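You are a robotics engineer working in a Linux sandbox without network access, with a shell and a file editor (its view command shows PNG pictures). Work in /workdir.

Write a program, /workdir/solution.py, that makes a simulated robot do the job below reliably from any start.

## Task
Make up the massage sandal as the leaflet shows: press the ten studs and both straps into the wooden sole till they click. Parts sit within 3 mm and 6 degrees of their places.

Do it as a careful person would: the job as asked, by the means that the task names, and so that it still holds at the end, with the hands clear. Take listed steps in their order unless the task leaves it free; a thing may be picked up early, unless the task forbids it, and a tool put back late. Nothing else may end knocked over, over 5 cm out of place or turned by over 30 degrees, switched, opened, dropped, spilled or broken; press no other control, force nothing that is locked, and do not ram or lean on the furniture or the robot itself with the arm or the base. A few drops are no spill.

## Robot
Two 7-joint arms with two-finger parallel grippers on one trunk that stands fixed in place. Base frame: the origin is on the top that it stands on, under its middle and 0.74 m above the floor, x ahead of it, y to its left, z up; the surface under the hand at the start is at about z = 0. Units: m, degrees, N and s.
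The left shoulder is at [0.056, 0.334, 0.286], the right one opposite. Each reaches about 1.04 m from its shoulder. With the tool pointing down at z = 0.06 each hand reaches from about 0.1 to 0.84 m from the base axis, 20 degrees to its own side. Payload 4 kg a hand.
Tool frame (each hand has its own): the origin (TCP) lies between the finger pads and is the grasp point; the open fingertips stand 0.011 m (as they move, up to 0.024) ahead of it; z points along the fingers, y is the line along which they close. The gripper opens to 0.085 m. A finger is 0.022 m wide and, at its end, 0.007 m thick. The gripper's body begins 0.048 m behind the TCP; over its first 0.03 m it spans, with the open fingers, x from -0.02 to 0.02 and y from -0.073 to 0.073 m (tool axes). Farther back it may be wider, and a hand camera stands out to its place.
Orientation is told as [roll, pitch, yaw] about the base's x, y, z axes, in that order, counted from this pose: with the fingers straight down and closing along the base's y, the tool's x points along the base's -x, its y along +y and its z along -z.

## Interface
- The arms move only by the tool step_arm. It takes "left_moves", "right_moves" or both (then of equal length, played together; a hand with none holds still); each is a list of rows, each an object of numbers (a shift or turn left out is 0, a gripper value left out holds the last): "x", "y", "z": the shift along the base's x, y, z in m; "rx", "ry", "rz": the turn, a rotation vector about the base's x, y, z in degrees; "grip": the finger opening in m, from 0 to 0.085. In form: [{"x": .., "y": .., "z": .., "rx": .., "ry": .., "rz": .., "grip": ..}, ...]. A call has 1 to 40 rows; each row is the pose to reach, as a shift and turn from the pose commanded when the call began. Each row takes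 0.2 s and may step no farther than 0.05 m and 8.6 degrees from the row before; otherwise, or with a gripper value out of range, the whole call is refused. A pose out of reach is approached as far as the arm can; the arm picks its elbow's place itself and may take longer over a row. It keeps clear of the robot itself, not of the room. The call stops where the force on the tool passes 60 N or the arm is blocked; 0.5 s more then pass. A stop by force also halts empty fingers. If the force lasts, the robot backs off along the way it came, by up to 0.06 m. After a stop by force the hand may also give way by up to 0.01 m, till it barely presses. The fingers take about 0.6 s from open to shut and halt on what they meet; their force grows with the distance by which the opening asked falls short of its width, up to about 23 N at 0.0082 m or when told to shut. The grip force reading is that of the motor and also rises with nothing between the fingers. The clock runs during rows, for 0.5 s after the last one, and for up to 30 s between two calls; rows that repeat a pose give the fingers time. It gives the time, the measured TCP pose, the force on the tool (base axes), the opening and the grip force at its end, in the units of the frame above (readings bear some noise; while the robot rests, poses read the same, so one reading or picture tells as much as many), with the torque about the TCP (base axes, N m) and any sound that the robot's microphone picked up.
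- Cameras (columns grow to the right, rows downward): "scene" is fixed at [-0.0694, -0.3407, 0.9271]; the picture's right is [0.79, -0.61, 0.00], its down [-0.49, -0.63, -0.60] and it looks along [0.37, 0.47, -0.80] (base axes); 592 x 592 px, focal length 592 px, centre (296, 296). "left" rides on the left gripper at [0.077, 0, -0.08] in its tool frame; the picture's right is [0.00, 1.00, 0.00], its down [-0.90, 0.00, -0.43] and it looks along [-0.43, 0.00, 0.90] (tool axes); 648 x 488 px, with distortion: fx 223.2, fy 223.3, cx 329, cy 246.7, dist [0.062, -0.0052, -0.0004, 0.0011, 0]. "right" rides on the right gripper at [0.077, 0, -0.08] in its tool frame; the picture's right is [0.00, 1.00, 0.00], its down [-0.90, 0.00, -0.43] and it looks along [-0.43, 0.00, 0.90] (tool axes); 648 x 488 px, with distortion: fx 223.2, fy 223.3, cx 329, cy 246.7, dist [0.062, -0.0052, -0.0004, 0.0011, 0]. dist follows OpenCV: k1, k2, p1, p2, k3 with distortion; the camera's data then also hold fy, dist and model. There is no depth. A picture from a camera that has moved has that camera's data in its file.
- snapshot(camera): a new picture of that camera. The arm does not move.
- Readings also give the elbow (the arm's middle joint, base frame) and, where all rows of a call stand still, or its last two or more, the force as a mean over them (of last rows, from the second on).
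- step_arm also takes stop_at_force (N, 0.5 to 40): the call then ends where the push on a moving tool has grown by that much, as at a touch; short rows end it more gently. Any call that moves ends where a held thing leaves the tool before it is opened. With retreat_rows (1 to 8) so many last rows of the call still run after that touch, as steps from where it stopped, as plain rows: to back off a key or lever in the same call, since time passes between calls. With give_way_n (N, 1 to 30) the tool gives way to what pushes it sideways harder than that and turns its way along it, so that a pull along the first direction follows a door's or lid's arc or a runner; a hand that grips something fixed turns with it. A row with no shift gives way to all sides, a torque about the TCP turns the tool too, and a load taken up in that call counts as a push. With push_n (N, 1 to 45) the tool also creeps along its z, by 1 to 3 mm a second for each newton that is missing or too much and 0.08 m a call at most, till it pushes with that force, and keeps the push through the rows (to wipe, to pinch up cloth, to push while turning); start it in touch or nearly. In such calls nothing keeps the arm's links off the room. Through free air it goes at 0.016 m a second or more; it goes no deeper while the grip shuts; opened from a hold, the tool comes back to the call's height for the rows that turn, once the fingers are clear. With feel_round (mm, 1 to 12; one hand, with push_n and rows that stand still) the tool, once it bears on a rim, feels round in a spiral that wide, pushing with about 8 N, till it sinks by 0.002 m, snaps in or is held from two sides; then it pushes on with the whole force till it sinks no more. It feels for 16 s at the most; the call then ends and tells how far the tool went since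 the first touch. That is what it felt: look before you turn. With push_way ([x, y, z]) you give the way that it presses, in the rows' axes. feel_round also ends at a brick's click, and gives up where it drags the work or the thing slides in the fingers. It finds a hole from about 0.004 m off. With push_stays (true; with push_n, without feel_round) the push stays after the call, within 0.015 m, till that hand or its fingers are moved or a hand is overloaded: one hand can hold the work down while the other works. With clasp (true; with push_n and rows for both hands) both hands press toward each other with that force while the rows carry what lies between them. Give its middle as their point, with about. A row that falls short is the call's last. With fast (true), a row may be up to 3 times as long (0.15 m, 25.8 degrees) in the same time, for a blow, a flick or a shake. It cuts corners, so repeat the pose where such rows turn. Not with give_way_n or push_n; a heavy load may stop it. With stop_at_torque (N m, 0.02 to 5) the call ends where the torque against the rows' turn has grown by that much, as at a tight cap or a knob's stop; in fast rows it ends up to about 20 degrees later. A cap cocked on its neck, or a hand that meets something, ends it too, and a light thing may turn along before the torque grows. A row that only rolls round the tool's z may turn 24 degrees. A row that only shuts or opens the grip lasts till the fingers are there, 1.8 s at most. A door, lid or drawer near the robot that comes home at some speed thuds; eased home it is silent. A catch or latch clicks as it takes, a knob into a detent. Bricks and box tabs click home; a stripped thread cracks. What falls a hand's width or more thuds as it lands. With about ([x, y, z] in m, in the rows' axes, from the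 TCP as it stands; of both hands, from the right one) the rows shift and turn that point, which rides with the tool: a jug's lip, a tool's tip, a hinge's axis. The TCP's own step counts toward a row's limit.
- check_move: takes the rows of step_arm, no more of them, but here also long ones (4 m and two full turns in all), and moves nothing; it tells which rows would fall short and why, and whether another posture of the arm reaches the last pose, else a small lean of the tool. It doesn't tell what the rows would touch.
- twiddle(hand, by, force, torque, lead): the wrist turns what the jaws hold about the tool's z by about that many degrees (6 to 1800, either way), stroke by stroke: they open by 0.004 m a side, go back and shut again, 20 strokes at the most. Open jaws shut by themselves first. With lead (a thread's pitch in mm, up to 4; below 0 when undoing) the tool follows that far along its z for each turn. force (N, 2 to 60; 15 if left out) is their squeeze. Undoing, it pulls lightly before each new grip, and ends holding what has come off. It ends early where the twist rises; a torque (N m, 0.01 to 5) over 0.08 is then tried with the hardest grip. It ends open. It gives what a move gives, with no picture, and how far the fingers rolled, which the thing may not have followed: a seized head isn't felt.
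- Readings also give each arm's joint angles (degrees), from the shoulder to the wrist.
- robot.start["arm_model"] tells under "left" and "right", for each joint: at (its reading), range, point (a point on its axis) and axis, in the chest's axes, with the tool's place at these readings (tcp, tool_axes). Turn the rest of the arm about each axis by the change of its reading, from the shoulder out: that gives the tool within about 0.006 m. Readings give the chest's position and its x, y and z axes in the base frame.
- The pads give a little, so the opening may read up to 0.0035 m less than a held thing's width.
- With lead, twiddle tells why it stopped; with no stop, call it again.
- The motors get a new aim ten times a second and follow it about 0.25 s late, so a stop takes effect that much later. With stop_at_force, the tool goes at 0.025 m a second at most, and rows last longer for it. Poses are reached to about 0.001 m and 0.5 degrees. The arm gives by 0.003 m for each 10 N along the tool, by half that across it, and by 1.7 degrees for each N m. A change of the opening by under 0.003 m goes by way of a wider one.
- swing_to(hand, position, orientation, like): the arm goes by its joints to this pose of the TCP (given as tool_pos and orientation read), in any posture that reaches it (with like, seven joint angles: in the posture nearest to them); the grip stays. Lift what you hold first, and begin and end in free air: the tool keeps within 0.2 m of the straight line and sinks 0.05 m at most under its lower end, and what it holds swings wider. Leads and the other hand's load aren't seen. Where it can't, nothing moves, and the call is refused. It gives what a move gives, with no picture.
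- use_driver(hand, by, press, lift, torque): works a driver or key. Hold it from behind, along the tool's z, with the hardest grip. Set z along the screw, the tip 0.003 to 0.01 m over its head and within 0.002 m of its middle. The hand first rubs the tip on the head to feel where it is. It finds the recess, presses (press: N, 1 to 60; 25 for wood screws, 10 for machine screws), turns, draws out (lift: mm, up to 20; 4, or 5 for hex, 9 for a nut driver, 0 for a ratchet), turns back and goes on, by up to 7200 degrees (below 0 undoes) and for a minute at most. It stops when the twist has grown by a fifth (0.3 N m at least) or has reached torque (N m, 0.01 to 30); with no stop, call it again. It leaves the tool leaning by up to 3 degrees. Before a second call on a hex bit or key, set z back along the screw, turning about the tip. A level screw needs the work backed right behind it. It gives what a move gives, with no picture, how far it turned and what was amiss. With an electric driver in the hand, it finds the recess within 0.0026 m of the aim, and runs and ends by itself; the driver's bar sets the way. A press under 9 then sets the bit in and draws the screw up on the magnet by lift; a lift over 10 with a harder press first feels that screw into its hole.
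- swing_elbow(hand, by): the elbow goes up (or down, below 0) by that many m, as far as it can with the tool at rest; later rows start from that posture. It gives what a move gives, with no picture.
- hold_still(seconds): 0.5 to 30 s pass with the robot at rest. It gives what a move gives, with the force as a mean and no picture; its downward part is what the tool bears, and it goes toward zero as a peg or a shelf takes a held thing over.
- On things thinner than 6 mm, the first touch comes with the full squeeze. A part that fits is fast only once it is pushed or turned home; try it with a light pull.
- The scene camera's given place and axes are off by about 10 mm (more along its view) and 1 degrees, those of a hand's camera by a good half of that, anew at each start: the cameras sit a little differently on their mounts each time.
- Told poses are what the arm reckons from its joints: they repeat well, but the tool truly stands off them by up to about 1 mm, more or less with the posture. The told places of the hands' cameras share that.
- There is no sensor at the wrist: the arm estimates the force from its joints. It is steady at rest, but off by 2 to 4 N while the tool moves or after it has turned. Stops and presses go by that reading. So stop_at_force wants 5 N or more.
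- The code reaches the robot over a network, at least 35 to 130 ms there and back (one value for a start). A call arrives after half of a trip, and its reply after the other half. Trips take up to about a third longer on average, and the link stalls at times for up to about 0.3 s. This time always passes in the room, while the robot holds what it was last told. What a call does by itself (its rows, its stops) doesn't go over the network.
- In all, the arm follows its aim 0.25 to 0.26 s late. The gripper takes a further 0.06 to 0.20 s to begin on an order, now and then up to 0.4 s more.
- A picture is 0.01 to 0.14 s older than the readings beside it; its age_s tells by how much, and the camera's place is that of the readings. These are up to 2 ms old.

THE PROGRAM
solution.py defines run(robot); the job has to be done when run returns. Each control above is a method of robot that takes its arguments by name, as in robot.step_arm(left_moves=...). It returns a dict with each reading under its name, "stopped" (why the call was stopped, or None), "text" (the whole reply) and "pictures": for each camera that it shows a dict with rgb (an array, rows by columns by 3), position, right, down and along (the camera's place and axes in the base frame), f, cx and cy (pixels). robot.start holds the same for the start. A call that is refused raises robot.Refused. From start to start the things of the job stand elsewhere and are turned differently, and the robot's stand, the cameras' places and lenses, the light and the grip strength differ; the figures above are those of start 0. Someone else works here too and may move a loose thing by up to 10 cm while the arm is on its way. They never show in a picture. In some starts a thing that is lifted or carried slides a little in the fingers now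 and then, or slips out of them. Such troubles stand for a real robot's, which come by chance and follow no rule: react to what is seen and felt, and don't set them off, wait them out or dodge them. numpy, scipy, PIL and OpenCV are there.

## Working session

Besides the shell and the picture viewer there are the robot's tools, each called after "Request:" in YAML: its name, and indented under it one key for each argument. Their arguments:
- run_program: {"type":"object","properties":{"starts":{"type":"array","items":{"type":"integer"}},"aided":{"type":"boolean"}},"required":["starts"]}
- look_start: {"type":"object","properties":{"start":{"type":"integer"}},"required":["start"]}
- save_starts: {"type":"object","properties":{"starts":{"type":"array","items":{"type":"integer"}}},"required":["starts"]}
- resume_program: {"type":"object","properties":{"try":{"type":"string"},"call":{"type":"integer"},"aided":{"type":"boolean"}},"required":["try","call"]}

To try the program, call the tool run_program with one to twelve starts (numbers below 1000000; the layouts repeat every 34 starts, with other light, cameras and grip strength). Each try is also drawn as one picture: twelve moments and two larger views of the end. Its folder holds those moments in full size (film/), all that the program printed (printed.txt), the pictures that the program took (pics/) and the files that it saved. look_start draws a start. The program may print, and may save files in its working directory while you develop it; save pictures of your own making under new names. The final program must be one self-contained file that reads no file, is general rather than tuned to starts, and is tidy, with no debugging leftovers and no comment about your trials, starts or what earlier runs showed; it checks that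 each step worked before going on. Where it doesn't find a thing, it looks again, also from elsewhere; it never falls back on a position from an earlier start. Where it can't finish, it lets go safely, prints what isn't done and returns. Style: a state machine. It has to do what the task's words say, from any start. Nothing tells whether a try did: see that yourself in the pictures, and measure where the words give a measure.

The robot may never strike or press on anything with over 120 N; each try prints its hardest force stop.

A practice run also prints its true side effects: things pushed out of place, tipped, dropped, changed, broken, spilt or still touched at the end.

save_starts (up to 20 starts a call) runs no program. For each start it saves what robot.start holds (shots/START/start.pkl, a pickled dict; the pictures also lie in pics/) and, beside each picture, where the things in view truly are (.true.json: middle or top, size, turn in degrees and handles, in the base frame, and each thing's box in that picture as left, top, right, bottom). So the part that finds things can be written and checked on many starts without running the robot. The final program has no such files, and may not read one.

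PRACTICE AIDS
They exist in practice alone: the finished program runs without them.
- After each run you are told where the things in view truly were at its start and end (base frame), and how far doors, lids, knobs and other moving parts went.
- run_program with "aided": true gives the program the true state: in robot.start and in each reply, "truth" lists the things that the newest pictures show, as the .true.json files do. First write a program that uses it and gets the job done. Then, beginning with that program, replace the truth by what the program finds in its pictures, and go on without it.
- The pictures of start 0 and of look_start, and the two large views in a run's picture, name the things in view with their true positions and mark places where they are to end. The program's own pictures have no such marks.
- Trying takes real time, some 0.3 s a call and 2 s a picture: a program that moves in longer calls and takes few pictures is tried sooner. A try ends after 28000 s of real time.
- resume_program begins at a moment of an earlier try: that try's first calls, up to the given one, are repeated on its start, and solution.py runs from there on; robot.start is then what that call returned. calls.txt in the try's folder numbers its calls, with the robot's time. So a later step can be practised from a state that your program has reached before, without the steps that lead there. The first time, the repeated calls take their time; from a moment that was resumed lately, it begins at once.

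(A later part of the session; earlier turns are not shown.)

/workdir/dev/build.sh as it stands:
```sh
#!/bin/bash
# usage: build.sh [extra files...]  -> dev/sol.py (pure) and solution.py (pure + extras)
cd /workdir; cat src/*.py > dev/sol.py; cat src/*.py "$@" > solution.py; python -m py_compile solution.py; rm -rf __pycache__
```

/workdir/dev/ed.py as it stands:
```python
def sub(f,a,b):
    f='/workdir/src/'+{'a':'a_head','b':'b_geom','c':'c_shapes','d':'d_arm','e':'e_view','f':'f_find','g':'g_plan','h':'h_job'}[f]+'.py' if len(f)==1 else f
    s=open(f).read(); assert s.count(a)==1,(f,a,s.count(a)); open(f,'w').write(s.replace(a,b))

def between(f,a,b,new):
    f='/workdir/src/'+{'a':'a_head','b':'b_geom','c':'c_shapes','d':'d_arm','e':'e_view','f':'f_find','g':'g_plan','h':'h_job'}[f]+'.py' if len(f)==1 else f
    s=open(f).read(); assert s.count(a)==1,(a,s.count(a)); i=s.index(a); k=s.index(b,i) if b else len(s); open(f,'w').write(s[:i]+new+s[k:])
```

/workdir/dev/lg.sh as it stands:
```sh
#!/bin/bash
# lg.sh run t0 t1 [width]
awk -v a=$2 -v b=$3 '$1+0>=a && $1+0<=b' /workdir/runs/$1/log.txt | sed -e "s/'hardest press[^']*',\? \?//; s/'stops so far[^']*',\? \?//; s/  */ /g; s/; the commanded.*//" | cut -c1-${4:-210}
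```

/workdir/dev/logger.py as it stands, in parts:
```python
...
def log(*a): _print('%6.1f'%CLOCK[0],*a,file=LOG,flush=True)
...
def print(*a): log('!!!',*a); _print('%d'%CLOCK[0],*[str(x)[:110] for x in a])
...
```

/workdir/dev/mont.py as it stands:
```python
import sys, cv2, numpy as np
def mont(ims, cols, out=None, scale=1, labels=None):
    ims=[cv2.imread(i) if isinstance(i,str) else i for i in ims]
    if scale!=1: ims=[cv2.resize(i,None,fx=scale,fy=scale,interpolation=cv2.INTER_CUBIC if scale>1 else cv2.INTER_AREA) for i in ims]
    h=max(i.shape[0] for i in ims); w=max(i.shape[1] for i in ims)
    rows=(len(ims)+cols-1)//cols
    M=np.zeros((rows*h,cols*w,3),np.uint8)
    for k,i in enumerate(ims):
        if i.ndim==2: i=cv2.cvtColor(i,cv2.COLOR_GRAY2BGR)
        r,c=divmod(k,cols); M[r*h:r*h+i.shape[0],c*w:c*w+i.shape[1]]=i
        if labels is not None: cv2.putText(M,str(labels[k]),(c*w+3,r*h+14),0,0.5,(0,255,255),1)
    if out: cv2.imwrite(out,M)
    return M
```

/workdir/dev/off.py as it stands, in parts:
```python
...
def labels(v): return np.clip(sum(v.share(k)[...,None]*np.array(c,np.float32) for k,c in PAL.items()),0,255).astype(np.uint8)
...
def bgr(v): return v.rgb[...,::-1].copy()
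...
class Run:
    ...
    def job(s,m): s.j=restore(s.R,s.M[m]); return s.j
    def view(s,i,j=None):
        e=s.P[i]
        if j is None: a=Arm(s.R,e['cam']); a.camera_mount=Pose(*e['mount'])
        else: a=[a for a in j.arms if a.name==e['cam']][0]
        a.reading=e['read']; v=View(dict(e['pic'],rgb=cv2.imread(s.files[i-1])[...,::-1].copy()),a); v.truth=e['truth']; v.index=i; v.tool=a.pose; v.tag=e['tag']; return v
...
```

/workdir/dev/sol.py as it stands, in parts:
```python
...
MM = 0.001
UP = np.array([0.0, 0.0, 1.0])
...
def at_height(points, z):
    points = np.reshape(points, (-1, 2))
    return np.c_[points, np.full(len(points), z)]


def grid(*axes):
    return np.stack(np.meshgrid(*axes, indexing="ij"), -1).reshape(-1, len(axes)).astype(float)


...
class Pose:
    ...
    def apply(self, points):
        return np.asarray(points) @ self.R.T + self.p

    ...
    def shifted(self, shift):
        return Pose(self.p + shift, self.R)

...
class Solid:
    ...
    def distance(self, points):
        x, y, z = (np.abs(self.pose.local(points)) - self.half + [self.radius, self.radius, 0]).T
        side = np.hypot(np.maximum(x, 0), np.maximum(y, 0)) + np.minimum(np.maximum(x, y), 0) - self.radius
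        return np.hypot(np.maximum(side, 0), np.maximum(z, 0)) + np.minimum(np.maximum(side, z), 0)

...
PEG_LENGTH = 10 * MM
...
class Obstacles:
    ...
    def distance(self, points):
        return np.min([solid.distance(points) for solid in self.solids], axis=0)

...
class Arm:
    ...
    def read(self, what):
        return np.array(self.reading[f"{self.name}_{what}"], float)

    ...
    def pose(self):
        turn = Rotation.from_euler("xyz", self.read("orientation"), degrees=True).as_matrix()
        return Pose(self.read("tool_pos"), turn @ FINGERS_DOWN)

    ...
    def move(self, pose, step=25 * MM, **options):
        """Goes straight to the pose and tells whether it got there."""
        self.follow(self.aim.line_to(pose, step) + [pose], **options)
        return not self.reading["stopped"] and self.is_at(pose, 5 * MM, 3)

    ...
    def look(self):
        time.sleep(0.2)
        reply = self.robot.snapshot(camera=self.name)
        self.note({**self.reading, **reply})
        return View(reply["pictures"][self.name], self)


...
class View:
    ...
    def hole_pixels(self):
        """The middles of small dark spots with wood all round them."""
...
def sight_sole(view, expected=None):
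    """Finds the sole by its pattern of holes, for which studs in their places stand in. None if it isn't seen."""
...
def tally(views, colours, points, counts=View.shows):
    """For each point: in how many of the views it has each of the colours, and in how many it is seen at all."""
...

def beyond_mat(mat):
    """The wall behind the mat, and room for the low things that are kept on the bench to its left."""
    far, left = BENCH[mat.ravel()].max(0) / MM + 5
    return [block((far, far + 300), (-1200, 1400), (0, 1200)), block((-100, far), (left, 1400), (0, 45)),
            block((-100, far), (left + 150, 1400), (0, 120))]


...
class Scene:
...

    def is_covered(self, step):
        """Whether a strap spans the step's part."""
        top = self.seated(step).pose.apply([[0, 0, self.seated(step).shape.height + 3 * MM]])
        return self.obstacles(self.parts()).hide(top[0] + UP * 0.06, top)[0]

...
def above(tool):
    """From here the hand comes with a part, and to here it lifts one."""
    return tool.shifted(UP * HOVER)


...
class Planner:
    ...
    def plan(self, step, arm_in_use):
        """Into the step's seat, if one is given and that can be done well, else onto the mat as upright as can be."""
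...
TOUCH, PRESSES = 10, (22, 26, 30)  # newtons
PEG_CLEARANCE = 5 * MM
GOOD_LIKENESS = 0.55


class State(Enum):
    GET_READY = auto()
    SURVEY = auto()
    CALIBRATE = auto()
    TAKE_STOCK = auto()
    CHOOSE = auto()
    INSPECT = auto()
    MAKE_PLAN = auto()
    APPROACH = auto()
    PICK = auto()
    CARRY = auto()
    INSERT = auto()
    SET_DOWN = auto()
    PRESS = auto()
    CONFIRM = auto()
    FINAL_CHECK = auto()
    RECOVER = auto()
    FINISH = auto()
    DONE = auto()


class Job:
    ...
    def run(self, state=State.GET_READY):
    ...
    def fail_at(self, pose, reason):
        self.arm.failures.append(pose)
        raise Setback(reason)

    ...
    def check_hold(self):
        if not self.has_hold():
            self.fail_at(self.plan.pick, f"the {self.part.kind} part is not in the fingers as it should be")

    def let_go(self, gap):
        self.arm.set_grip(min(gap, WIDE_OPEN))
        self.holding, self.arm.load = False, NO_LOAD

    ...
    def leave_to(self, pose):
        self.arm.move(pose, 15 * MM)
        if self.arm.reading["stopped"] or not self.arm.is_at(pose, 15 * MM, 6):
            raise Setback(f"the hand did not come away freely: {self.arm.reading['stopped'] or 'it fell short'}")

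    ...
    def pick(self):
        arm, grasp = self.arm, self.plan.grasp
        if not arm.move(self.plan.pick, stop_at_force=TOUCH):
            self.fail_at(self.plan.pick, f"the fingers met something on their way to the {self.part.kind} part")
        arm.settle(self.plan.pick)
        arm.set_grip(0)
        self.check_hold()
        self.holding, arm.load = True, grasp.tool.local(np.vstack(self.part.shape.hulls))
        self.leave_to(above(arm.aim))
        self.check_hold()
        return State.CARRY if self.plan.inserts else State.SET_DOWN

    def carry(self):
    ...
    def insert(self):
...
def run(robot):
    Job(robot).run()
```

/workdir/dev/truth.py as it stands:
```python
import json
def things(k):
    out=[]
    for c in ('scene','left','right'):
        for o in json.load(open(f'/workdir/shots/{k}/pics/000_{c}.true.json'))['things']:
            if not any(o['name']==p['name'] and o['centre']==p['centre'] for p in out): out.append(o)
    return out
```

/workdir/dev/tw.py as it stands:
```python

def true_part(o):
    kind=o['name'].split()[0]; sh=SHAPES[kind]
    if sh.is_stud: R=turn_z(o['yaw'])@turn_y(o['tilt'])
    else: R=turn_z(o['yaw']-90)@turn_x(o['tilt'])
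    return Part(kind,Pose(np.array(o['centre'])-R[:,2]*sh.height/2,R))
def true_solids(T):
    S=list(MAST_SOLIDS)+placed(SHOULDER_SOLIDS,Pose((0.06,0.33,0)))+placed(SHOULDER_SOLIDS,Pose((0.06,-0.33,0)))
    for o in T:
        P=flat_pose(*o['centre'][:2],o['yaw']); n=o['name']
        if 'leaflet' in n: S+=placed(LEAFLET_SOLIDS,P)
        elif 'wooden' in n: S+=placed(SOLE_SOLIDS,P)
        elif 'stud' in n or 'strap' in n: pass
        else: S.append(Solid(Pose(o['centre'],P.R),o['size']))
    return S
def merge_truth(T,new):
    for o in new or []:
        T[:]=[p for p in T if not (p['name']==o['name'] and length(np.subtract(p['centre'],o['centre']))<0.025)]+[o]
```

View /workdir/v/a.png

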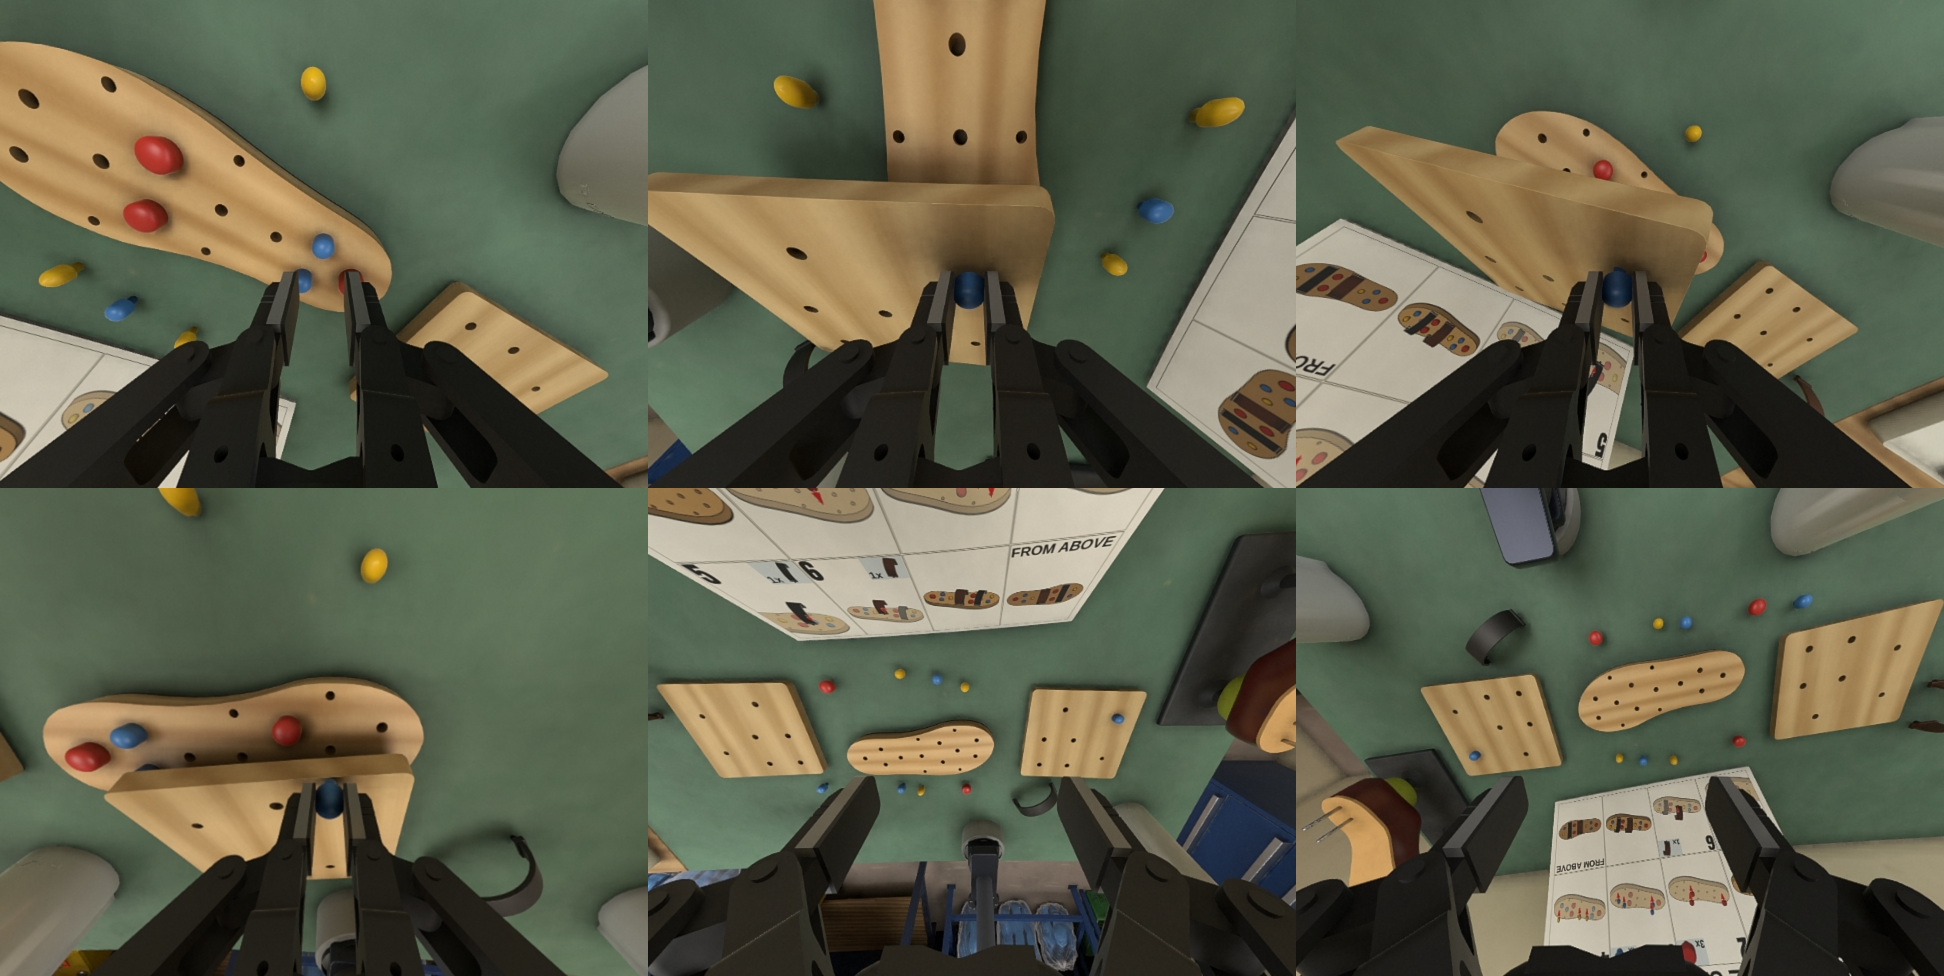

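```bash
cd /workdir; grep -E "part .* floor (7|8|9)\.[0-9]" runs/0*/log.txt | awk -F'[/:]' '{print $2, $4}' | cut -c1-130 | sort -u -k1,1 -k4,4 | head -40; python - <<'E'
import sys; sys.path.insert(0,'dev')
from truth import things
import glob,os
for k in sorted(int(os.path.basename(d)) for d in glob.glob('shots/*') if os.path.basename(d).isdigit()):
    T=things(k)
    for o in T:
        if ('stud' in o['name'] and o['centre'][2]>0.016) or ('strap' in o['name'] and o['centre'][2]>0.03+0.008*('brown' in o['name'])): print(k,o['name'],o['centre'],o.get('tilt'))
print([ (o['name'],o['centre']) for o in things(32) if 'board' in o['name']])
E
cat shots/32/pics/*scene.true.json | head -60
```

```text
010_start32  316.7    part blue [318.6, -232.7, 20.5] tilt 0 az 0 yaw -40 floor 8.0 TRUE d [-0.6, 0.7, -0.5] -13.0 0
013_start17  344.6    part blue [424.1, -84.1, 20.5] tilt 0 az 0 yaw -28 floor 8.0 TRUE d [-1.1, 0.1, -0.5] 63.0 7
013_start24  139.6    part red [368.3, 355.9, 20.0] tilt 0 az 0 yaw -6 floor 8.0 TRUE d [0.7, 0.1, 0.0] 68.0 1
013_start30  573.7    part blue [372.7, 5.7, 20.5] tilt 0 az 0 yaw -8 floor 8.0 TRUE d [0.3, -1.7, -0.5] 170.0 1
013_start30  184.7    part red [416.7, 456.5, 20.0] tilt 0 az 0 yaw -7 floor 8.0 TRUE d [0.3, 0.5, -0.0] 64.0 1
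016_start0  635.4    part blue [311.9, -246.6, 20.5] tilt 0 az 0 yaw -6 floor 8.0 TRUE d [1.1, 1.6, -0.5] -169.0 6
016_start24  158.8    part red [368.7, 355.9, 20.0] tilt 0 az 0 yaw 0 floor 8.0 TRUE d [0.3, 0.1, -0.0] 68.0 1
016_start30  524.7    part blue [373.8, 5.8, 20.5] tilt 0 az 0 yaw -4 floor 8.0 TRUE d [-0.8, -1.8, -0.5] 170.0 1
016_start30  215.8    part red [416.9, 456.8, 20.0] tilt 0 az 0 yaw 6 floor 8.0 TRUE d [0.1, 0.2, 0.0] 64.0 1
020_start3  730.5    part black [274.8, -186.5, 35.5] tilt 0 az 0 yaw -2 floor 8.0 TRUE d [0.2, 0.5, 0.5] -94.0 0
021_start46  154.9    part red [310.3, 355.5, 20.0] tilt 0 az 0 yaw -12 floor 8.0 TRUE d [0.7, 0.5, -0.0] 23.0 1
021_start47  485.3    part black [345.4, -173.6, 35.5] tilt 0 az 0 yaw 1 floor 8.0 TRUE d [0.6, 0.6, 0.5] -89.0 0
021_start50  408.4    part blue [226.3, -147.3, 20.5] tilt 0 az 0 yaw -6 floor 8.0 TRUE d [0.7, -1.7, -0.5] 112.0 9
021_start51  310.6    part blue [422.1, -84.9, 20.5] tilt 0 az 0 yaw 20 floor 8.0 TRUE d [0.9, 0.9, -0.5] 63.0 7
021_start52  472.3    part blue [229.2, 362.3, 20.5] tilt 0 az 0 yaw 3 floor 8.0 TRUE d [0.8, 0.7, -0.5] 112.0 2
022_start35  743.7    part black [322.8, -153.8, 35.5] tilt 0 az 0 yaw 1 floor 8.0 TRUE d [0.2, 0.8, 0.5] -90.0 0
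022_start43  182.6    part red [424.2, 407.2, 20.0] tilt 0 az 0 yaw 5 floor 8.0 TRUE d [-0.2, -0.2, 0.0] 50.0 1
022_start48  837.0    part brown [322.9, 463.2, 43.3] tilt 0 az 0 yaw 1 floor 8.0 TRUE d [0.1, -0.2, -0.3] -90.0 0
022_start54  524.0    part black [322.4, -154.1, 35.5] tilt 0 az 0 yaw 2 floor 8.0 TRUE d [0.6, 1.1, 0.5] -90.0 0
022_start85  301.8    part blue [423.0, -83.9, 20.5] tilt 0 az 0 yaw -2 floor 8.0 TRUE d [0.0, -0.1, -0.5] 63.0 7
024_start56  158.4    part red [230.1, 547.8, 20.0] tilt 0 az 0 yaw 6 floor 8.0
024_start58  156.0    part red [369.2, 356.9, 20.0] tilt 0 az 0 yaw -6 floor 8.0
024_start59  560.3    part blue [367.7, 6.6, 20.5] tilt 0 az 0 yaw 4 floor 8.0
024_start59  304.3    part red [365.4, 554.4, 20.0] tilt 0 az 0 yaw 13 floor 8.0
024_start66  359.7    part blue [317.4, -230.7, 20.5] tilt 0 az 0 yaw -40 floor 8.0
026_start102  445.5    part blue [312.0, -245.2, 20.5] tilt 0 az 0 yaw 37 floor 8.0
026_start103  530.5    part black [322.4, -152.3, 35.5] tilt 0 az 0 yaw -0 floor 8.0
026_start105  687.0    part black [274.0, -186.4, 35.5] tilt 0 az 0 yaw -2 floor 8.0
026_start111  191.7    part red [423.2, 407.9, 20.0] tilt 0 az 0 yaw -2 floor 8.0
027_start114  160.2    part red [310.2, 355.5, 20.0] tilt 0 az 0 yaw 11 floor 8.0
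027_start115  520.4    part black [345.8, -173.6, 35.5] tilt 0 az 0 yaw 1 floor 8.0
027_start116  943.0    part brown [323.2, 463.5, 43.3] tilt 0 az 0 yaw 0 floor 8.0
027_start118  212.4    part red [417.5, -4.9, 20.0] tilt 0 az 0 yaw 5 floor 8.0
027_start119  311.7    part blue [422.8, -85.4, 20.5] tilt 0 az 0 yaw -20 floor 8.0
027_start120  338.1    part blue [229.3, 362.9, 20.5] tilt 0 az 0 yaw -17 floor 8.0
027_start122  531.8    part black [321.9, -153.4, 35.5] tilt 0 az 0 yaw -1 floor 8.0
027_start124  164.8    part red [229.2, 547.0, 20.0] tilt 0 az 0 yaw 5 floor 8.0
034_start126  159.6    part red [368.2, 355.7, 20.0] tilt 0 az 0 yaw 33 floor 8.0
034_start127  349.0    part blue [367.8, 7.2, 20.5] tilt 0 az 0 yaw -11 floor 8.0
034_start127  249.9    part red [364.7, 554.8, 20.0] tilt 0 az 0 yaw 7 floor 8.0
0 blue massage stud [0.313, -0.245, 0.02] 6
1 blue massage stud [0.419, -0.061, 0.019] 11
1 black toe strap [0.323, -0.153, 0.036] 0
3 black toe strap [0.275, -0.186, 0.036] 0
5 black toe strap [0.461, -0.128, 0.031] 5
9 red massage stud [0.424, 0.407, 0.02] 1
12 red massage stud [0.311, 0.356, 0.02] 1
13 black toe strap [0.346, -0.173, 0.036] 0
14 brown instep strap [0.323, 0.463, 0.043] 0
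16 red massage stud [0.418, -0.005, 0.019] 8
16 blue massage stud [0.228, -0.149, 0.02] 7
17 blue massage stud [0.423, -0.084, 0.02] 7
18 blue massage stud [0.23, 0.363, 0.02] 2
20 black toe strap [0.323, -0.153, 0.036] 0
22 red massage stud [0.23, 0.548, 0.02] 4
24 red massage stud [0.369, 0.356, 0.02] 1
25 red massage stud [0.366, 0.555, 0.02] 4
25 blue massage stud [0.369, 0.005, 0.02] 7
29 black toe strap [0.333, -0.176, 0.035] 8
30 blue massage stud [0.373, 0.004, 0.02] 1
30 red massage stud [0.417, 0.457, 0.02] 1
32 blue massage stud [0.318, -0.232, 0.02] 0
[('sandal parts board', [0.277, -0.173, 0.009])]
{"time_s": 0.0, "things": [{"name": "wooden sole", "centre": [0.249, 0.12, 0.014], "size": [0.277, 0.105, 0.028], "yaw": -85.0, "tilt": 0, "foot_top_z": [0.0, 0.028], "box": [201, 280, 356, 368]}, {"name": "red massage stud", "centre": [0.154, 0.037, 0.012], "size": [0.02, 0.02, 0.024], "yaw": -78.0, "tilt": 0, "foot_top_z": [0.0, 0.024], "box": [289, 387, 301, 400]}, {"name": "blue massage stud", "centre": [0.16, 0.333, 0.012], "size": [0.016, 0.016, 0.025], "yaw": 150.0, "tilt": 0, "foot_top_z": [0.0, 0.025], "box": [138, 308, 148, 318]}, {"name": "blue massage stud", "centre": [0.318, -0.232, 0.02], "size": [0.016, 0.016, 0.025], "yaw": -13.0, "tilt": 0, "foot_top_z": [0.008, 0.033], "box": [478, 373, 489, 383]}, {"name": "yellow massage stud", "centre": [0.395, 0.14, 0.014], "size": [0.014, 0.014, 0.028], "yaw": -167.0, "tilt": 0, "foot_top_z": [0.0, 0.028], "box": [301, 243, 309, 253]}, {"name": "yellow massage stud", "centre": [0.15, 0.133, 0.014], "size": [0.014, 0.014, 0.028], "yaw": 147.0, "tilt": 0, "foot_top_z": [0.0, 0.028], "box": [238, 365, 247, 374]}, {"name": "red massage stud", "centre": [0.155, 0.273, 0.012], "size": [0.02, 0.02, 0.024], "yaw": -157.0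, "tilt": 0, "foot_top_z": [0.0, 0.024], "box": [166, 324, 178, 337]}, {"name": "red massage stud", "centre": [0.372, 0.262, 0.012], "size": [0.02, 0.02, 0.024], "yaw": 63.0, "tilt": 0, "foot_top_z": [0.0, 0.024], "box": [232, 224, 244, 236]}, {"name": "blue massage stud", "centre": [0.156, 0.173, 0.012], "size": [0.016, 0.016, 0.025], "yaw": 21.0, "tilt": 0, "foot_top_z": [0.0, 0.025], "box": [218, 350, 228, 361]}, {"name": "yellow massage stud", "centre": [0.374, 0.034, 0.014], "size": [0.014, 0.014, 0.028], "yaw": -169.0, "tilt": 0, "foot_top_z": [0.0, 0.028], "box": [349, 279, 357, 288]}, {"name": "blue massage stud", "centre": [0.387, 0.08, 0.012], "size": [0.016, 0.016, 0.025], "yaw": -41.0, "tilt": 0, "foot_top_z": [0.0, 0.025], "box": [328, 261, 338, 271]}, {"name": "brown instep strap", "centre": [0.353, 0.559, 0.035], "size": [0.036, 0.081, 0.07], "yaw": 90.0, "tilt": 0, "foot_top_z": [0.0, 0.07], "box": [69, 145, 111, 194]}, {"name": "black toe strap", "centre": [0.133, -0.111, 0.028], "size": [0.026, 0.095, 0.055], "yaw": 30.0, "tilt": 0, "foot_top_z": [0.0, 0.055], "box": [340, 432, 399, 455]}, {"name": "upturned shoe", "centre": [0.428, -0.38, 0.08], "size": [0.13, 0.26, 0.159], "yaw": -90.0, "tilt": 0, "foot_top_z": [0.0, 0.159], "box": [523, 282, 592, 441]}, {"name": "sandal parts board", "centre": [0.277, -0.173, 0.009], "size": [0.19, 0.18, 0.018], "yaw": -92.0, "tilt": 0, "foot_top_z": [0.0, 0.018], "box": [366, 315, 513, 459]}, {"name": "sandal leaflet", "centre": [0.552, 0.087, 0.133], "size": [0.42, 0.193, 0.265], "yaw": -86.0, "tilt": 0, "foot_top_z": [0.0, 0.265], "box": [243, 47, 523, 279]}]}
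```

```bash
cd /workdir; cat > /tmp/e.py <<'E'
exec(open('dev/ed.py').read())
sub('f','''def beyond_mat(mat):''','''def has_moved(board, before, after):
    """Whether wood and mat have changed places along the board's edges from one view to the next."""
    steps = np.arange(-0.13, 0.13, 2 * MM)
    points = board.pose.apply(at_height(grid(steps, steps), board.half[2]))
    (wood, mat), (new_wood, new_mat) = (tally([view], ["wood", "mat"], points)[0] > 0.5 for view in (before, after))
    return changed_area(np.count_nonzero(wood & new_mat | mat & new_wood) * (2 * MM) ** 2) > 250 * MM ** 2


def changed_area(a):
    return a


def beyond_mat(mat):''')
sub('f','''    def is_covered(self, step):''','''    def board_holding(self, part):
        """The board in whose holes the part stands, or None."""
        return next((board for board in self.boards if board.distance(part.outline).min() < -3 * MM), None)

    def is_covered(self, step):''')
sub('h','''    PICK = auto()
''','''    PICK = auto()
    DRAW_OUT = auto()
    LIFT = auto()
''')
sub('h','''        self.leave_to(above(arm.aim))
        self.check_hold()
        return State.CARRY if self.plan.inserts else State.SET_DOWN
''','''        return State.DRAW_OUT if self.scene.board_holding(self.part) else State.LIFT

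    def draw_out(self):
        """Draws the part slowly out of its board. If a peg jams and takes the board along, both are put back."""
        arm, pick = self.arm, self.plan.pick
        before = arm.look()
        arm.move(pick.shifted(UP * 2 * PEG_LENGTH), DRAW_STEP[0])
        if has_moved(self.scene.board_holding(self.part), before, arm.look()):
            arm.move(pick, 2 * MM, stop_at_force=TOUCH)
            self.let_go(self.plan.grasp.opening)
            self.fail_at(pick, f"the board came up with the {self.part.kind} part")
        return State.LIFT

    def lift(self):
        self.leave_to(above(self.plan.pick))
        self.check_hold()
        return State.CARRY if self.plan.inserts else State.SET_DOWN
''')
sub('h','''GOOD_LIKENESS = 0.55
''','''GOOD_LIKENESS = 0.55
DRAW_STEP = [2 * MM]
''')
E
python /tmp/e.py; cat dev/res.py dev/restore.py; cat > /tmp/x.py <<'E'
def changed_area(a):
    print('changed area',a*1e6); return a
DRAW_STEP[0]=12*MM
E
python dev/res.py 039_start134 46 /tmp/x.py 200
```

```text
# usage: res.py rundir moment [extra.py] [simseconds]
import sys,pickle,base64,zlib,os
P,M=pickle.load(open('/workdir/runs/'+sys.argv[1]+'/log.pkl','rb')); m=M[int(sys.argv[2])]
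st={k:v for k,v in P[0]['read'].items() if k!='truth'}
s='\nimport base64,zlib\nST0,MOM=pickle.loads(zlib.decompress(base64.b64decode(%r)))\n'%base64.b64encode(zlib.compress(pickle.dumps((st,m))))
s+='''
def go_on(j): j.run(State[MOM['state'].upper()])
def main(robot):
    robot.start={**ST0,**robot.start}; PICS[0]['read']={k:x for k,x in robot.start.items() if k!='pictures'}; robot.n=MOM['call']; CLOCK[0]=robot.start.get('clock',0); LIMIT[0]=CLOCK[0]+%s
    go_on(restore(robot,MOM))
'''%([a for a in sys.argv[3:] if a.isdigit()]+['300'])[0]
open('/tmp/res_part.py','w').write(s)
os.system('/workdir/dev/build.sh dev/logger.py dev/restore.py /tmp/res_part.py '+' '.join(a for a in sys.argv[3:] if not a.isdigit())); print(m['state'],'call',m['call'])

def PP(p): return p and Pose(*p)
def restore(robot,m):
    j=Job(robot); sc=j.scene; S=lambda L:[Solid(PP(p),s,r) for p,s,r in L]
    sc.sole,sc.tall,sc.boards,sc.mat,sc.fitted=PP(m['sole']),S(m['tall']),S(m['boards']),np.pad(m['mat'],((0,BENCH_SHAPE[0]-len(m['mat'])),(0,0))),set(m['fitted']); sc.bare=ndimage.binary_dilation(sc.mat,iterations=2); sc.loose=[Part(k,PP(p)) for k,p in m['loose']]
    j.part=None if m['part'] is None else sc.loose[m['part']]; j.step=m['step']; j.uncalibrated=[]
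    A={a.name:a for a in j.arms}; j.arm=A[m['arm']]; [A[a].failures.append(PP(p)) for a,p in m['failures']]; j.presses=Counter(m.get('presses',{})); [(sc.fitted.discard(s),sc.loose.append(sc.seated(s))) for s,n in m.get('presses_due',{}).items() if n]; sc.covered=m.get('covered',sc.covered)
    for a,aim,mo in zip(j.arms,m['aims'],m['mounts']): a.aim=PP(aim); a.camera_mount=PP(mo)
    if m['plan']:
        t,g,pk,pl=m['plan'][:4]; j.plan=Plan(0,j.arm,Grasp(PP(t),*(tuple(g)+(g[0],))[:4]),PP(pk),PP(pl),j.step is not None and length((PP(pl)@PP(t).inverse()).p-sc.seated(j.step).pose.p)<0.01)
        if m['state'] in ('carry','insert','set_down'): j.holding=True; j.arm.load=j.plan.grasp.tool.local(np.vstack(j.part.shape.hulls))
    j.arms[0].clicks=len(sc.fitted)
    return j
make_plan call 156
```

```bash
cd /workdir; grep -n "DRAW_OUT\|changed_area\|DRAW_STEP" src/*; python dev/res.py 039_start134 48 /tmp/x.py 170
```

```text
src/f_find.py:73:    return changed_area(np.count_nonzero(wood & new_mat | mat & new_wood) * (2 * MM) ** 2) > 250 * MM ** 2
src/f_find.py:76:def changed_area(a):
src/h_job.py:9:DRAW_STEP = [2 * MM]
src/h_job.py:22:    DRAW_OUT = auto()
src/h_job.py:363:        return State.DRAW_OUT if self.scene.board_holding(self.part) else State.LIFT
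src/h_job.py:369:        arm.move(pick.shifted(UP * 2 * PEG_LENGTH), DRAW_STEP[0])
pick call 159
```

Request:
resume_program:
  try: "039_start134"
  call: 159

```text
start 134: the program ran to its end; ended at 534 s after 85 calls; force stops 0; side effects: sandal stud3 is still touched; picture: runs/040_start134/film.png
truly, at the start (base frame, m): wooden sole middle [0.249, 0.12, 0.014], turned -85.0 degrees; red massage stud middle [0.154, 0.037, 0.012], turned -78.0 degrees; blue massage stud middle [0.16, 0.333, 0.012], turned 150.0 degrees; blue massage stud middle [0.318, -0.232, 0.02], turned -13.0 degrees; yellow massage stud middle [0.395, 0.14, 0.014], turned -167.0 degrees; yellow massage stud middle [0.15, 0.133, 0.014], turned 147.0 degrees; red massage stud middle [0.155, 0.273, 0.012], turned -157.0 degrees; red massage stud middle [0.372, 0.262, 0.012], turned 63.0 degrees; blue massage stud middle [0.156, 0.173, 0.012], turned 21.0 degrees; yellow massage stud middle [0.374, 0.034, 0.014], turned -169.0 degrees; blue massage stud middle [0.387, 0.08, 0.012], turned -41.0 degrees; brown instep strap middle [0.353, 0.559, 0.035], turned 90.0 degrees; black toe strap middle [0.133, -0.111, 0.028], turned 30.0 degrees; sandal leaflet middle [0.552, 0.087, 0.133], turned -86.0 degrees; sandal parts board middle [0.286, 0.415, 0.009], turned -88.0 degrees; sandal parts board middle [0.277, -0.173, 0.009], turned -92.0 degrees
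truly, at the end (base frame, m): wooden sole middle [0.25, 0.12, 0.014], turned -85.0 degrees; red massage stud middle [0.231, 0.08, 0.03], turned 58.0 degrees; blue massage stud middle [0.26, 0.193, 0.03], turned 89.0 degrees; blue massage stud middle [0.256, 0.051, 0.03], turned 105.0 degrees; yellow massage stud middle [0.395, 0.14, 0.014], turned -167.0 degrees; yellow massage stud middle [0.242, 0.159, 0.032], turned -80.0 degrees; red massage stud middle [0.241, 0.225, 0.03], turned -146.0 degrees; red massage stud middle [0.273, 0.083, 0.03], turned 104.0 degrees; blue massage stud middle [0.226, 0.19, 0.03], turned 180.0 degrees; yellow massage stud middle [0.245, 0.119, 0.032], turned -73.0 degrees; blue massage stud middle [0.244, 0.017, 0.03], turned 174.0 degrees; brown instep strap middle [0.353, 0.559, 0.035], turned 90.0 degrees; black toe strap middle [0.133, -0.111, 0.028], turned 30.0 degrees; sandal leaflet middle [0.552, 0.087, 0.133], turned -86.0 degrees; sandal parts board middle [0.286, 0.415, 0.009], turned -88.0 degrees; sandal parts board middle [0.277, -0.173, 0.009], turned -92.0 degrees
369 changed area 64.0
DEV CUTOFF
533 Not done: these parts are not pressed in: yellow, black, brown.
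rss 151 MB cpu 14
```

```bash
cd /workdir; cat > /tmp/x.py <<'E'
def changed_area(a):
    print('changed area',a*1e6); return a
def go_on(j):
    arm,pick=j.arm,j.plan.pick
    hi=arm.look()
    arm.move(pick.shifted(UP*2*PEG_LENGTH),2*MM); after=arm.look()
    arm.move(pick, 2 * MM, stop_at_force=TOUCH); before=arm.look()
    b=j.scene.board_holding(j.part); print(has_moved(b,before,after),has_moved(b,before,hi))
    j.let_go(j.plan.grasp.opening); arm.failures.append(pick); j.surveys=1
    j.run(State.RECOVER)
E
python dev/res.py 039_start134 49 /tmp/x.py 170
```

```text
carry call 163
```

Request:
resume_program:
  try: "039_start134"
  call: 163

```text
start 134: the program ran to its end; ended at 545 s after 77 calls; force stops 0; side effects: none; picture: runs/041_start134/film.png
truly, at the start (base frame, m): wooden sole middle [0.249, 0.12, 0.014], turned -85.0 degrees; red massage stud middle [0.154, 0.037, 0.012], turned -78.0 degrees; blue massage stud middle [0.16, 0.333, 0.012], turned 150.0 degrees; blue massage stud middle [0.318, -0.232, 0.02], turned -13.0 degrees; yellow massage stud middle [0.395, 0.14, 0.014], turned -167.0 degrees; yellow massage stud middle [0.15, 0.133, 0.014], turned 147.0 degrees; red massage stud middle [0.155, 0.273, 0.012], turned -157.0 degrees; red massage stud middle [0.372, 0.262, 0.012], turned 63.0 degrees; blue massage stud middle [0.156, 0.173, 0.012], turned 21.0 degrees; yellow massage stud middle [0.374, 0.034, 0.014], turned -169.0 degrees; blue massage stud middle [0.387, 0.08, 0.012], turned -41.0 degrees; brown instep strap middle [0.353, 0.559, 0.035], turned 90.0 degrees; black toe strap middle [0.133, -0.111, 0.028], turned 30.0 degrees; sandal leaflet middle [0.552, 0.087, 0.133], turned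 -86.0 degrees; sandal parts board middle [0.286, 0.415, 0.009], turned -88.0 degrees; sandal parts board middle [0.277, -0.173, 0.009], turned -92.0 degrees
truly, at the end (base frame, m): wooden sole middle [0.25, 0.121, 0.014], turned -86.0 degrees; red massage stud middle [0.231, 0.081, 0.03], turned 58.0 degrees; blue massage stud middle [0.26, 0.194, 0.03], turned 89.0 degrees; blue massage stud middle [0.244, 0.018, 0.032], turned -19.0 degrees; yellow massage stud middle [0.395, 0.14, 0.014], turned -167.0 degrees; yellow massage stud middle [0.15, 0.133, 0.014], turned 147.0 degrees; red massage stud middle [0.241, 0.226, 0.03], turned -146.0 degrees; red massage stud middle [0.273, 0.084, 0.03], turned 104.0 degrees; blue massage stud middle [0.226, 0.191, 0.03], turned 179.0 degrees; yellow massage stud middle [0.374, 0.034, 0.014], turned -169.0 degrees; blue massage stud middle [0.256, 0.052, 0.03], turned 32.0 degrees; brown instep strap middle [0.353, 0.559, 0.035], turned 90.0 degrees; black toe strap middle [0.133, -0.111, 0.028], turned 30.0 degrees; sandal parts board middle [0.278, -0.174, 0.009], turned -93.0 degrees; sandal leaflet middle [0.552, 0.087, 0.133], turned -86.0 degrees; sandal parts board middle [0.286, 0.415, 0.009], turned -88.0 degrees
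377 changed area 1243.9999999999998
377 changed area 2552.0
377 True True
528 changed area 0.0
DEV CUTOFF
545 Not done: these parts are not pressed in: blue, yellow, yellow, yellow, black, brown.
rss 211 MB cpu 21
```

```bash
cd /workdir; cat > /tmp/e.py <<'E'
exec(open('dev/ed.py').read())
between('f','def has_moved(','def beyond_mat(mat):','''def changed_area(board, before, after):
    """The area along the board's edges in which wood and mat have changed places from one view to the next."""
    steps = np.arange(-0.13, 0.13, 2 * MM)
    points = board.pose.apply(at_height(grid(steps, steps), board.half[2]))
    (wood, mat), (new_wood, new_mat) = (tally([view], ["wood", "mat"], points)[0] > 0.5 for view in (before, after))
    return np.count_nonzero(wood & new_mat | mat & new_wood) * (2 * MM) ** 2


''')
sub('h','DRAW_STEP = [2 * MM]\n','')
sub('h','DRAW_STEP[0])','2 * MM)')
sub('h','if has_moved(self.scene.board_holding(self.part), before, arm.look()):','if changed_area(self.scene.board_holding(self.part), before, arm.look()) > 350 * MM ** 2:')
E
python /tmp/e.py; sed -n 62,80p src/f_find.py; cat >> dev/logger.py <<'E'
_ca=changed_area
def changed_area(*a):
    r=_ca(*a); log('   changed area %.0f'%(r*1e6)); return r
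E
dev/lg.sh 039_start133 870 895 200; dev/lg.sh 041_start134 520 546 220
```

```text
                             key=lambda fit: fit[0])
        if contrast > 0.4 and min(size) > 1.2 * BOARD.half[1] and max(size) < 3 * BOARD.half[0]:
            boards.append(BOARD.placed(pose))
    return boards


def changed_area(board, before, after):
    """The area along the board's edges in which wood and mat have changed places from one view to the next."""
    steps = np.arange(-0.13, 0.13, 2 * MM)
    points = board.pose.apply(at_height(grid(steps, steps), board.half[2]))
    (wood, mat), (new_wood, new_mat) = (tally([view], ["wood", "mat"], points)[0] > 0.5 for view in (before, after))
    return np.count_nonzero(wood & new_mat | mat & new_wood) * (2 * MM) ** 2


def beyond_mat(mat):
    """The wall behind the mat, and room for the low things that are kept on the bench to its left."""
    far, left = BENCH[mat.ravel()].max(0) / MM + 5
    return [block((far, far + 300), (-1200, 1400), (0, 1200)), block((-100, far), (left, 1400), (0, 45)),
            block((-100, far), (left + 150, 1400), (0, 120))]
 872.1 #394 l 34 [297.8, 263.3, 114.0] err [-0.3, 0.2, -0.2] 0.6 F [-1.6, -0.8, -0.7] gap 29.4 j3 36 
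 873.7 #395 l 5 [297.5, 278.8, 108.8] err [0.1, 0.2, -0.8] 0.4 F [-2.7, 0.3, -0.6] gap 29.4 j3 44 
 873.7 pic 105 left inspect 
 873.7 route l [297.5, 278.8, 108.8] -> [258.0, 143.8, 108.8] [[284.0, 179.0, 140.0]] cpu 0.0
 877.4 #397 l 13 [258.0, 143.8, 108.8] err [-0.0, 0.1, -0.3] 0.2 F [-2.2, -0.9, 0.0] gap 29.4 j3 27 
 877.4 pic 106 left inspect 
 877.4 likeness 0.87 3 
 877.4 part brown [157.6, 246.1, 35.3] tilt 0 az 0 yaw 161 floor 0.0
 877.4 == make_plan m117 11
 877.4 plan left c4.0 w36/49 a30 lean 30>30 IN cpu 0.1
 877.4 == approach m118 11
 882.6 #399 l 15 [185.9, 236.6, 120.2] err [-0.2, 0.3, -0.4] 0.6 F [-1.6, -0.5, -0.8] gap 48.6 j3 6 
 882.6 pic 107 left approach 
 882.6 likeness 0.94 1 
 882.6 part brown [157.6, 246.1, 35.3] tilt 0 az 0 yaw 161 floor 0.0
 882.6 == pick m119 11
 885.8 #401 l 4 [162.2, 244.6, 76.9] err [-0.0, 0.2, -0.4] 0.4 F [1.0, 1.3, 0.0] gap 48.6 j3 5 stop_a=10 
 887.5 #402 l 1 [162.2, 244.6, 76.9] err [-0.1, 0.2, -0.3] 0.4 F [0.7, 1.2, 0.1] gap 35.8 j3 5 
 889.2 #403 l 5 [162.2, 244.6, 126.9] err [0.5, 0.1, -0.0] 0.4 F [0.1, 0.4, 0.1] gap 35.8 j3 5 
 889.2 == carry m120 11
 889.2 route l [162.2, 244.6, 126.9] -> [325.6, 160.2, 144.9] [[175.0, 223.0, 187.0]] cpu 0.2
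 892.6 #404 l 13 [325.6, 160.2, 144.9] err [0.2, 0.4, -0.6] 0.1 F [0.8, -1.1, 0.5] gap 35.8 j3 13 
 892.6 pic 108 left carry 
 892.6 sole 108 ([314.3, 159.8], 105.5, 7, 5)
 892.6 !!! CARRY: a hole that should be filled is empty
 892.6 == recover m121 11
 893.8 #406 l 1 [325.8, 160.6, 144.3] err [-0.5, -0.2, -1.0] 0.1 F [0.7, -1.3, 1.3] gap 35.8 j3 13 
 893.8 == set_down m122 11
 893.8 route l [325.8, 160.6, 144.3] -> [520.0, 564.9, 128.1] [[326.0, 161.0, 214.0], [322.0, 397.0, 140.0]] cpu 0.7
 520.7 #224 r 26 [317.6, -233.9, 94.2] err [-0.0, 0.6, -0.1] 0.2 F [-0.7, -0.3, -0.7] gap 28.3 j3 -27 
 520.7 pic 23 right approach 
 520.7 likeness 0.83 1 
 520.7 part blue [316.9, -234.6, 20.5] tilt 0 az 0 yaw 40 floor 8.0
 520.7 == pick m16 6
 523.9 #226 r 4 [316.9, -234.6, 44.2] err [0.1, -0.1, -0.2] 0.2 F [0.8, 1.7, -0.5] gap 28.3 j3 -16 stop_a=10 
 525.0 #227 r 1 [316.9, -234.6, 44.2] err [0.2, -0.2, -0.2] 0.2 F [1.7, 1.3, -0.2] gap 16.3 j3 -16 
 525.0 == draw_out m17 6
 525.0 pic 24 right draw_out 
 528.1 #229 r 11 [316.9, -234.6, 64.2] err [0.3, 0.3, 0.1] 0.2 F [1.0, -0.2, -2.5] gap 16.1 j3 -21 
 528.1 pic 25 right draw_out 
 528.1 !!! changed area 0.0
 528.1 == lift m18 6
 529.7 #231 r 3 [316.9, -234.6, 94.2] err [0.2, 0.3, -0.2] 0.2 F [1.0, 0.3, -2.7] gap 16.1 j3 -27 
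 529.7 == carry m19 6
 533.3 #232 r 15 [243.8, 18.3, 104.2] err [0.1, 0.6, -0.2] 0.2 F [2.0, -1.3, -1.1] gap 16.1 j3 -24 
 533.3 pic 26 right carry 
 533.3 sole 26 ([249.4, 119.2], -86.1, 11, 3)
 533.3 == insert m20 6
 535.9 #234 r 3 [243.0, 17.3, 69.2] err [-0.2, -0.4, -0.4] 0.3 F [-0.9, 2.9, 1.1] gap 16.1 j3 -22 stop_a=10 
 538.9 #235 r 3 [243.0, 17.3, 69.2] err [-0.3, -0.5, -16.4] 0.1 F [-2.1, 0.6, 3.0] gap 16.1 j3 -20 push_n=15 feel_r=4 ['the right tool went since the first touch: [0.0, -0.0009, -0.0072]', 'stopped in row 3 (right hand):
 539.7 #236 r 1 [242.7, 16.8, 52.8] err [-0.1, 0.0, 0.2] 0.1 F [-1.5, 1.4, 1.1] gap 16.1 j3 -20 
 540.9 #237 r 3 [242.7, 16.8, 52.8] err [-0.2, 0.0, -0.5] 0.1 F [-3.6, -3.6, 24.6] gap 16.1 j3 -20 push_n=25 
 541.6 #238 r 1 [242.5, 16.8, 52.3] err [0.0, -0.1, 0.0] 0.0 F [-0.6, 1.0, 7.9] gap 16.1 j3 -20 
 543.4 #239 r 1 [242.5, 16.8, 52.3] err [0.0, 0.0, -0.4] 0.1 F [-1.0, 3.1, 1.1] gap 23.6 j3 -20 
 545.0 #240 r 5 [242.5, 16.8, 102.3] err [-0.6, -1.2, -3.3] 0.1 F [-2.4, 3.1, 0.8] gap 23.6 j3 -24 
 545.0 !!! Not done: these parts are not pressed in: blue, yellow, yellow, yellow, black, brown.
```

```bash
cd /workdir; cat > /tmp/a.py <<'E'
exec(open('/workdir/dev/off.py').read())
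R=Run('039_start133'); j=R.job(120); v=R.view(108,j); s=sight_sole(v,j.scene.sole); im=bgr(v)
print(s.holes,s.filled,s.pixels)
for p in v.hole_pixels(): cv2.circle(im,tuple(np.int32(p)),8,(0,0,255),1)
cv2.imwrite('v/a.png',cv2.resize(np.hstack([im,labels(v)]),None,fx=1.5,fy=1.5))
E
python /tmp/a.py; grep -E "!!!|plan |snap|pop" runs/039_start133/log.txt | awk '$1>890' | cut -c1-200
```

```text
[ 0  1  2  4  7  8 12] [ True  True  True  True  True False False] [[459.68 192.78]
 [280.31 171.4 ]
 [288.06 210.99]
 [425.05 177.74]
 [378.59 192.32]
 [327.82 183.74]
 [330.53 143.78]]
 892.6 !!! CARRY: a hole that should be filled is empty
1078.6 == make_plan m139 11
1078.6    plan left c15.3 w5/18 a76 lean 20>60 [335.6, 550.8, 70.3] cpu 1.6
1118.9 == make_plan m145 11
1118.9    plan left c1.0 w36/49 a0 lean 32>0 IN cpu 0.1
1151.3   #530 l 3 [318.9, 159.7, 111.2] err [1.3, -0.7, -15.1] 1.4 F [0.7, -1.7, 2.6] gap 35.5 j3 -11 push_n=15 feel_r=4 ['the left tool went since the first touch: [0.0014, 0.0, -0.0102]', 'heard: sn
1172.2 !!! The sandal is made up.
```

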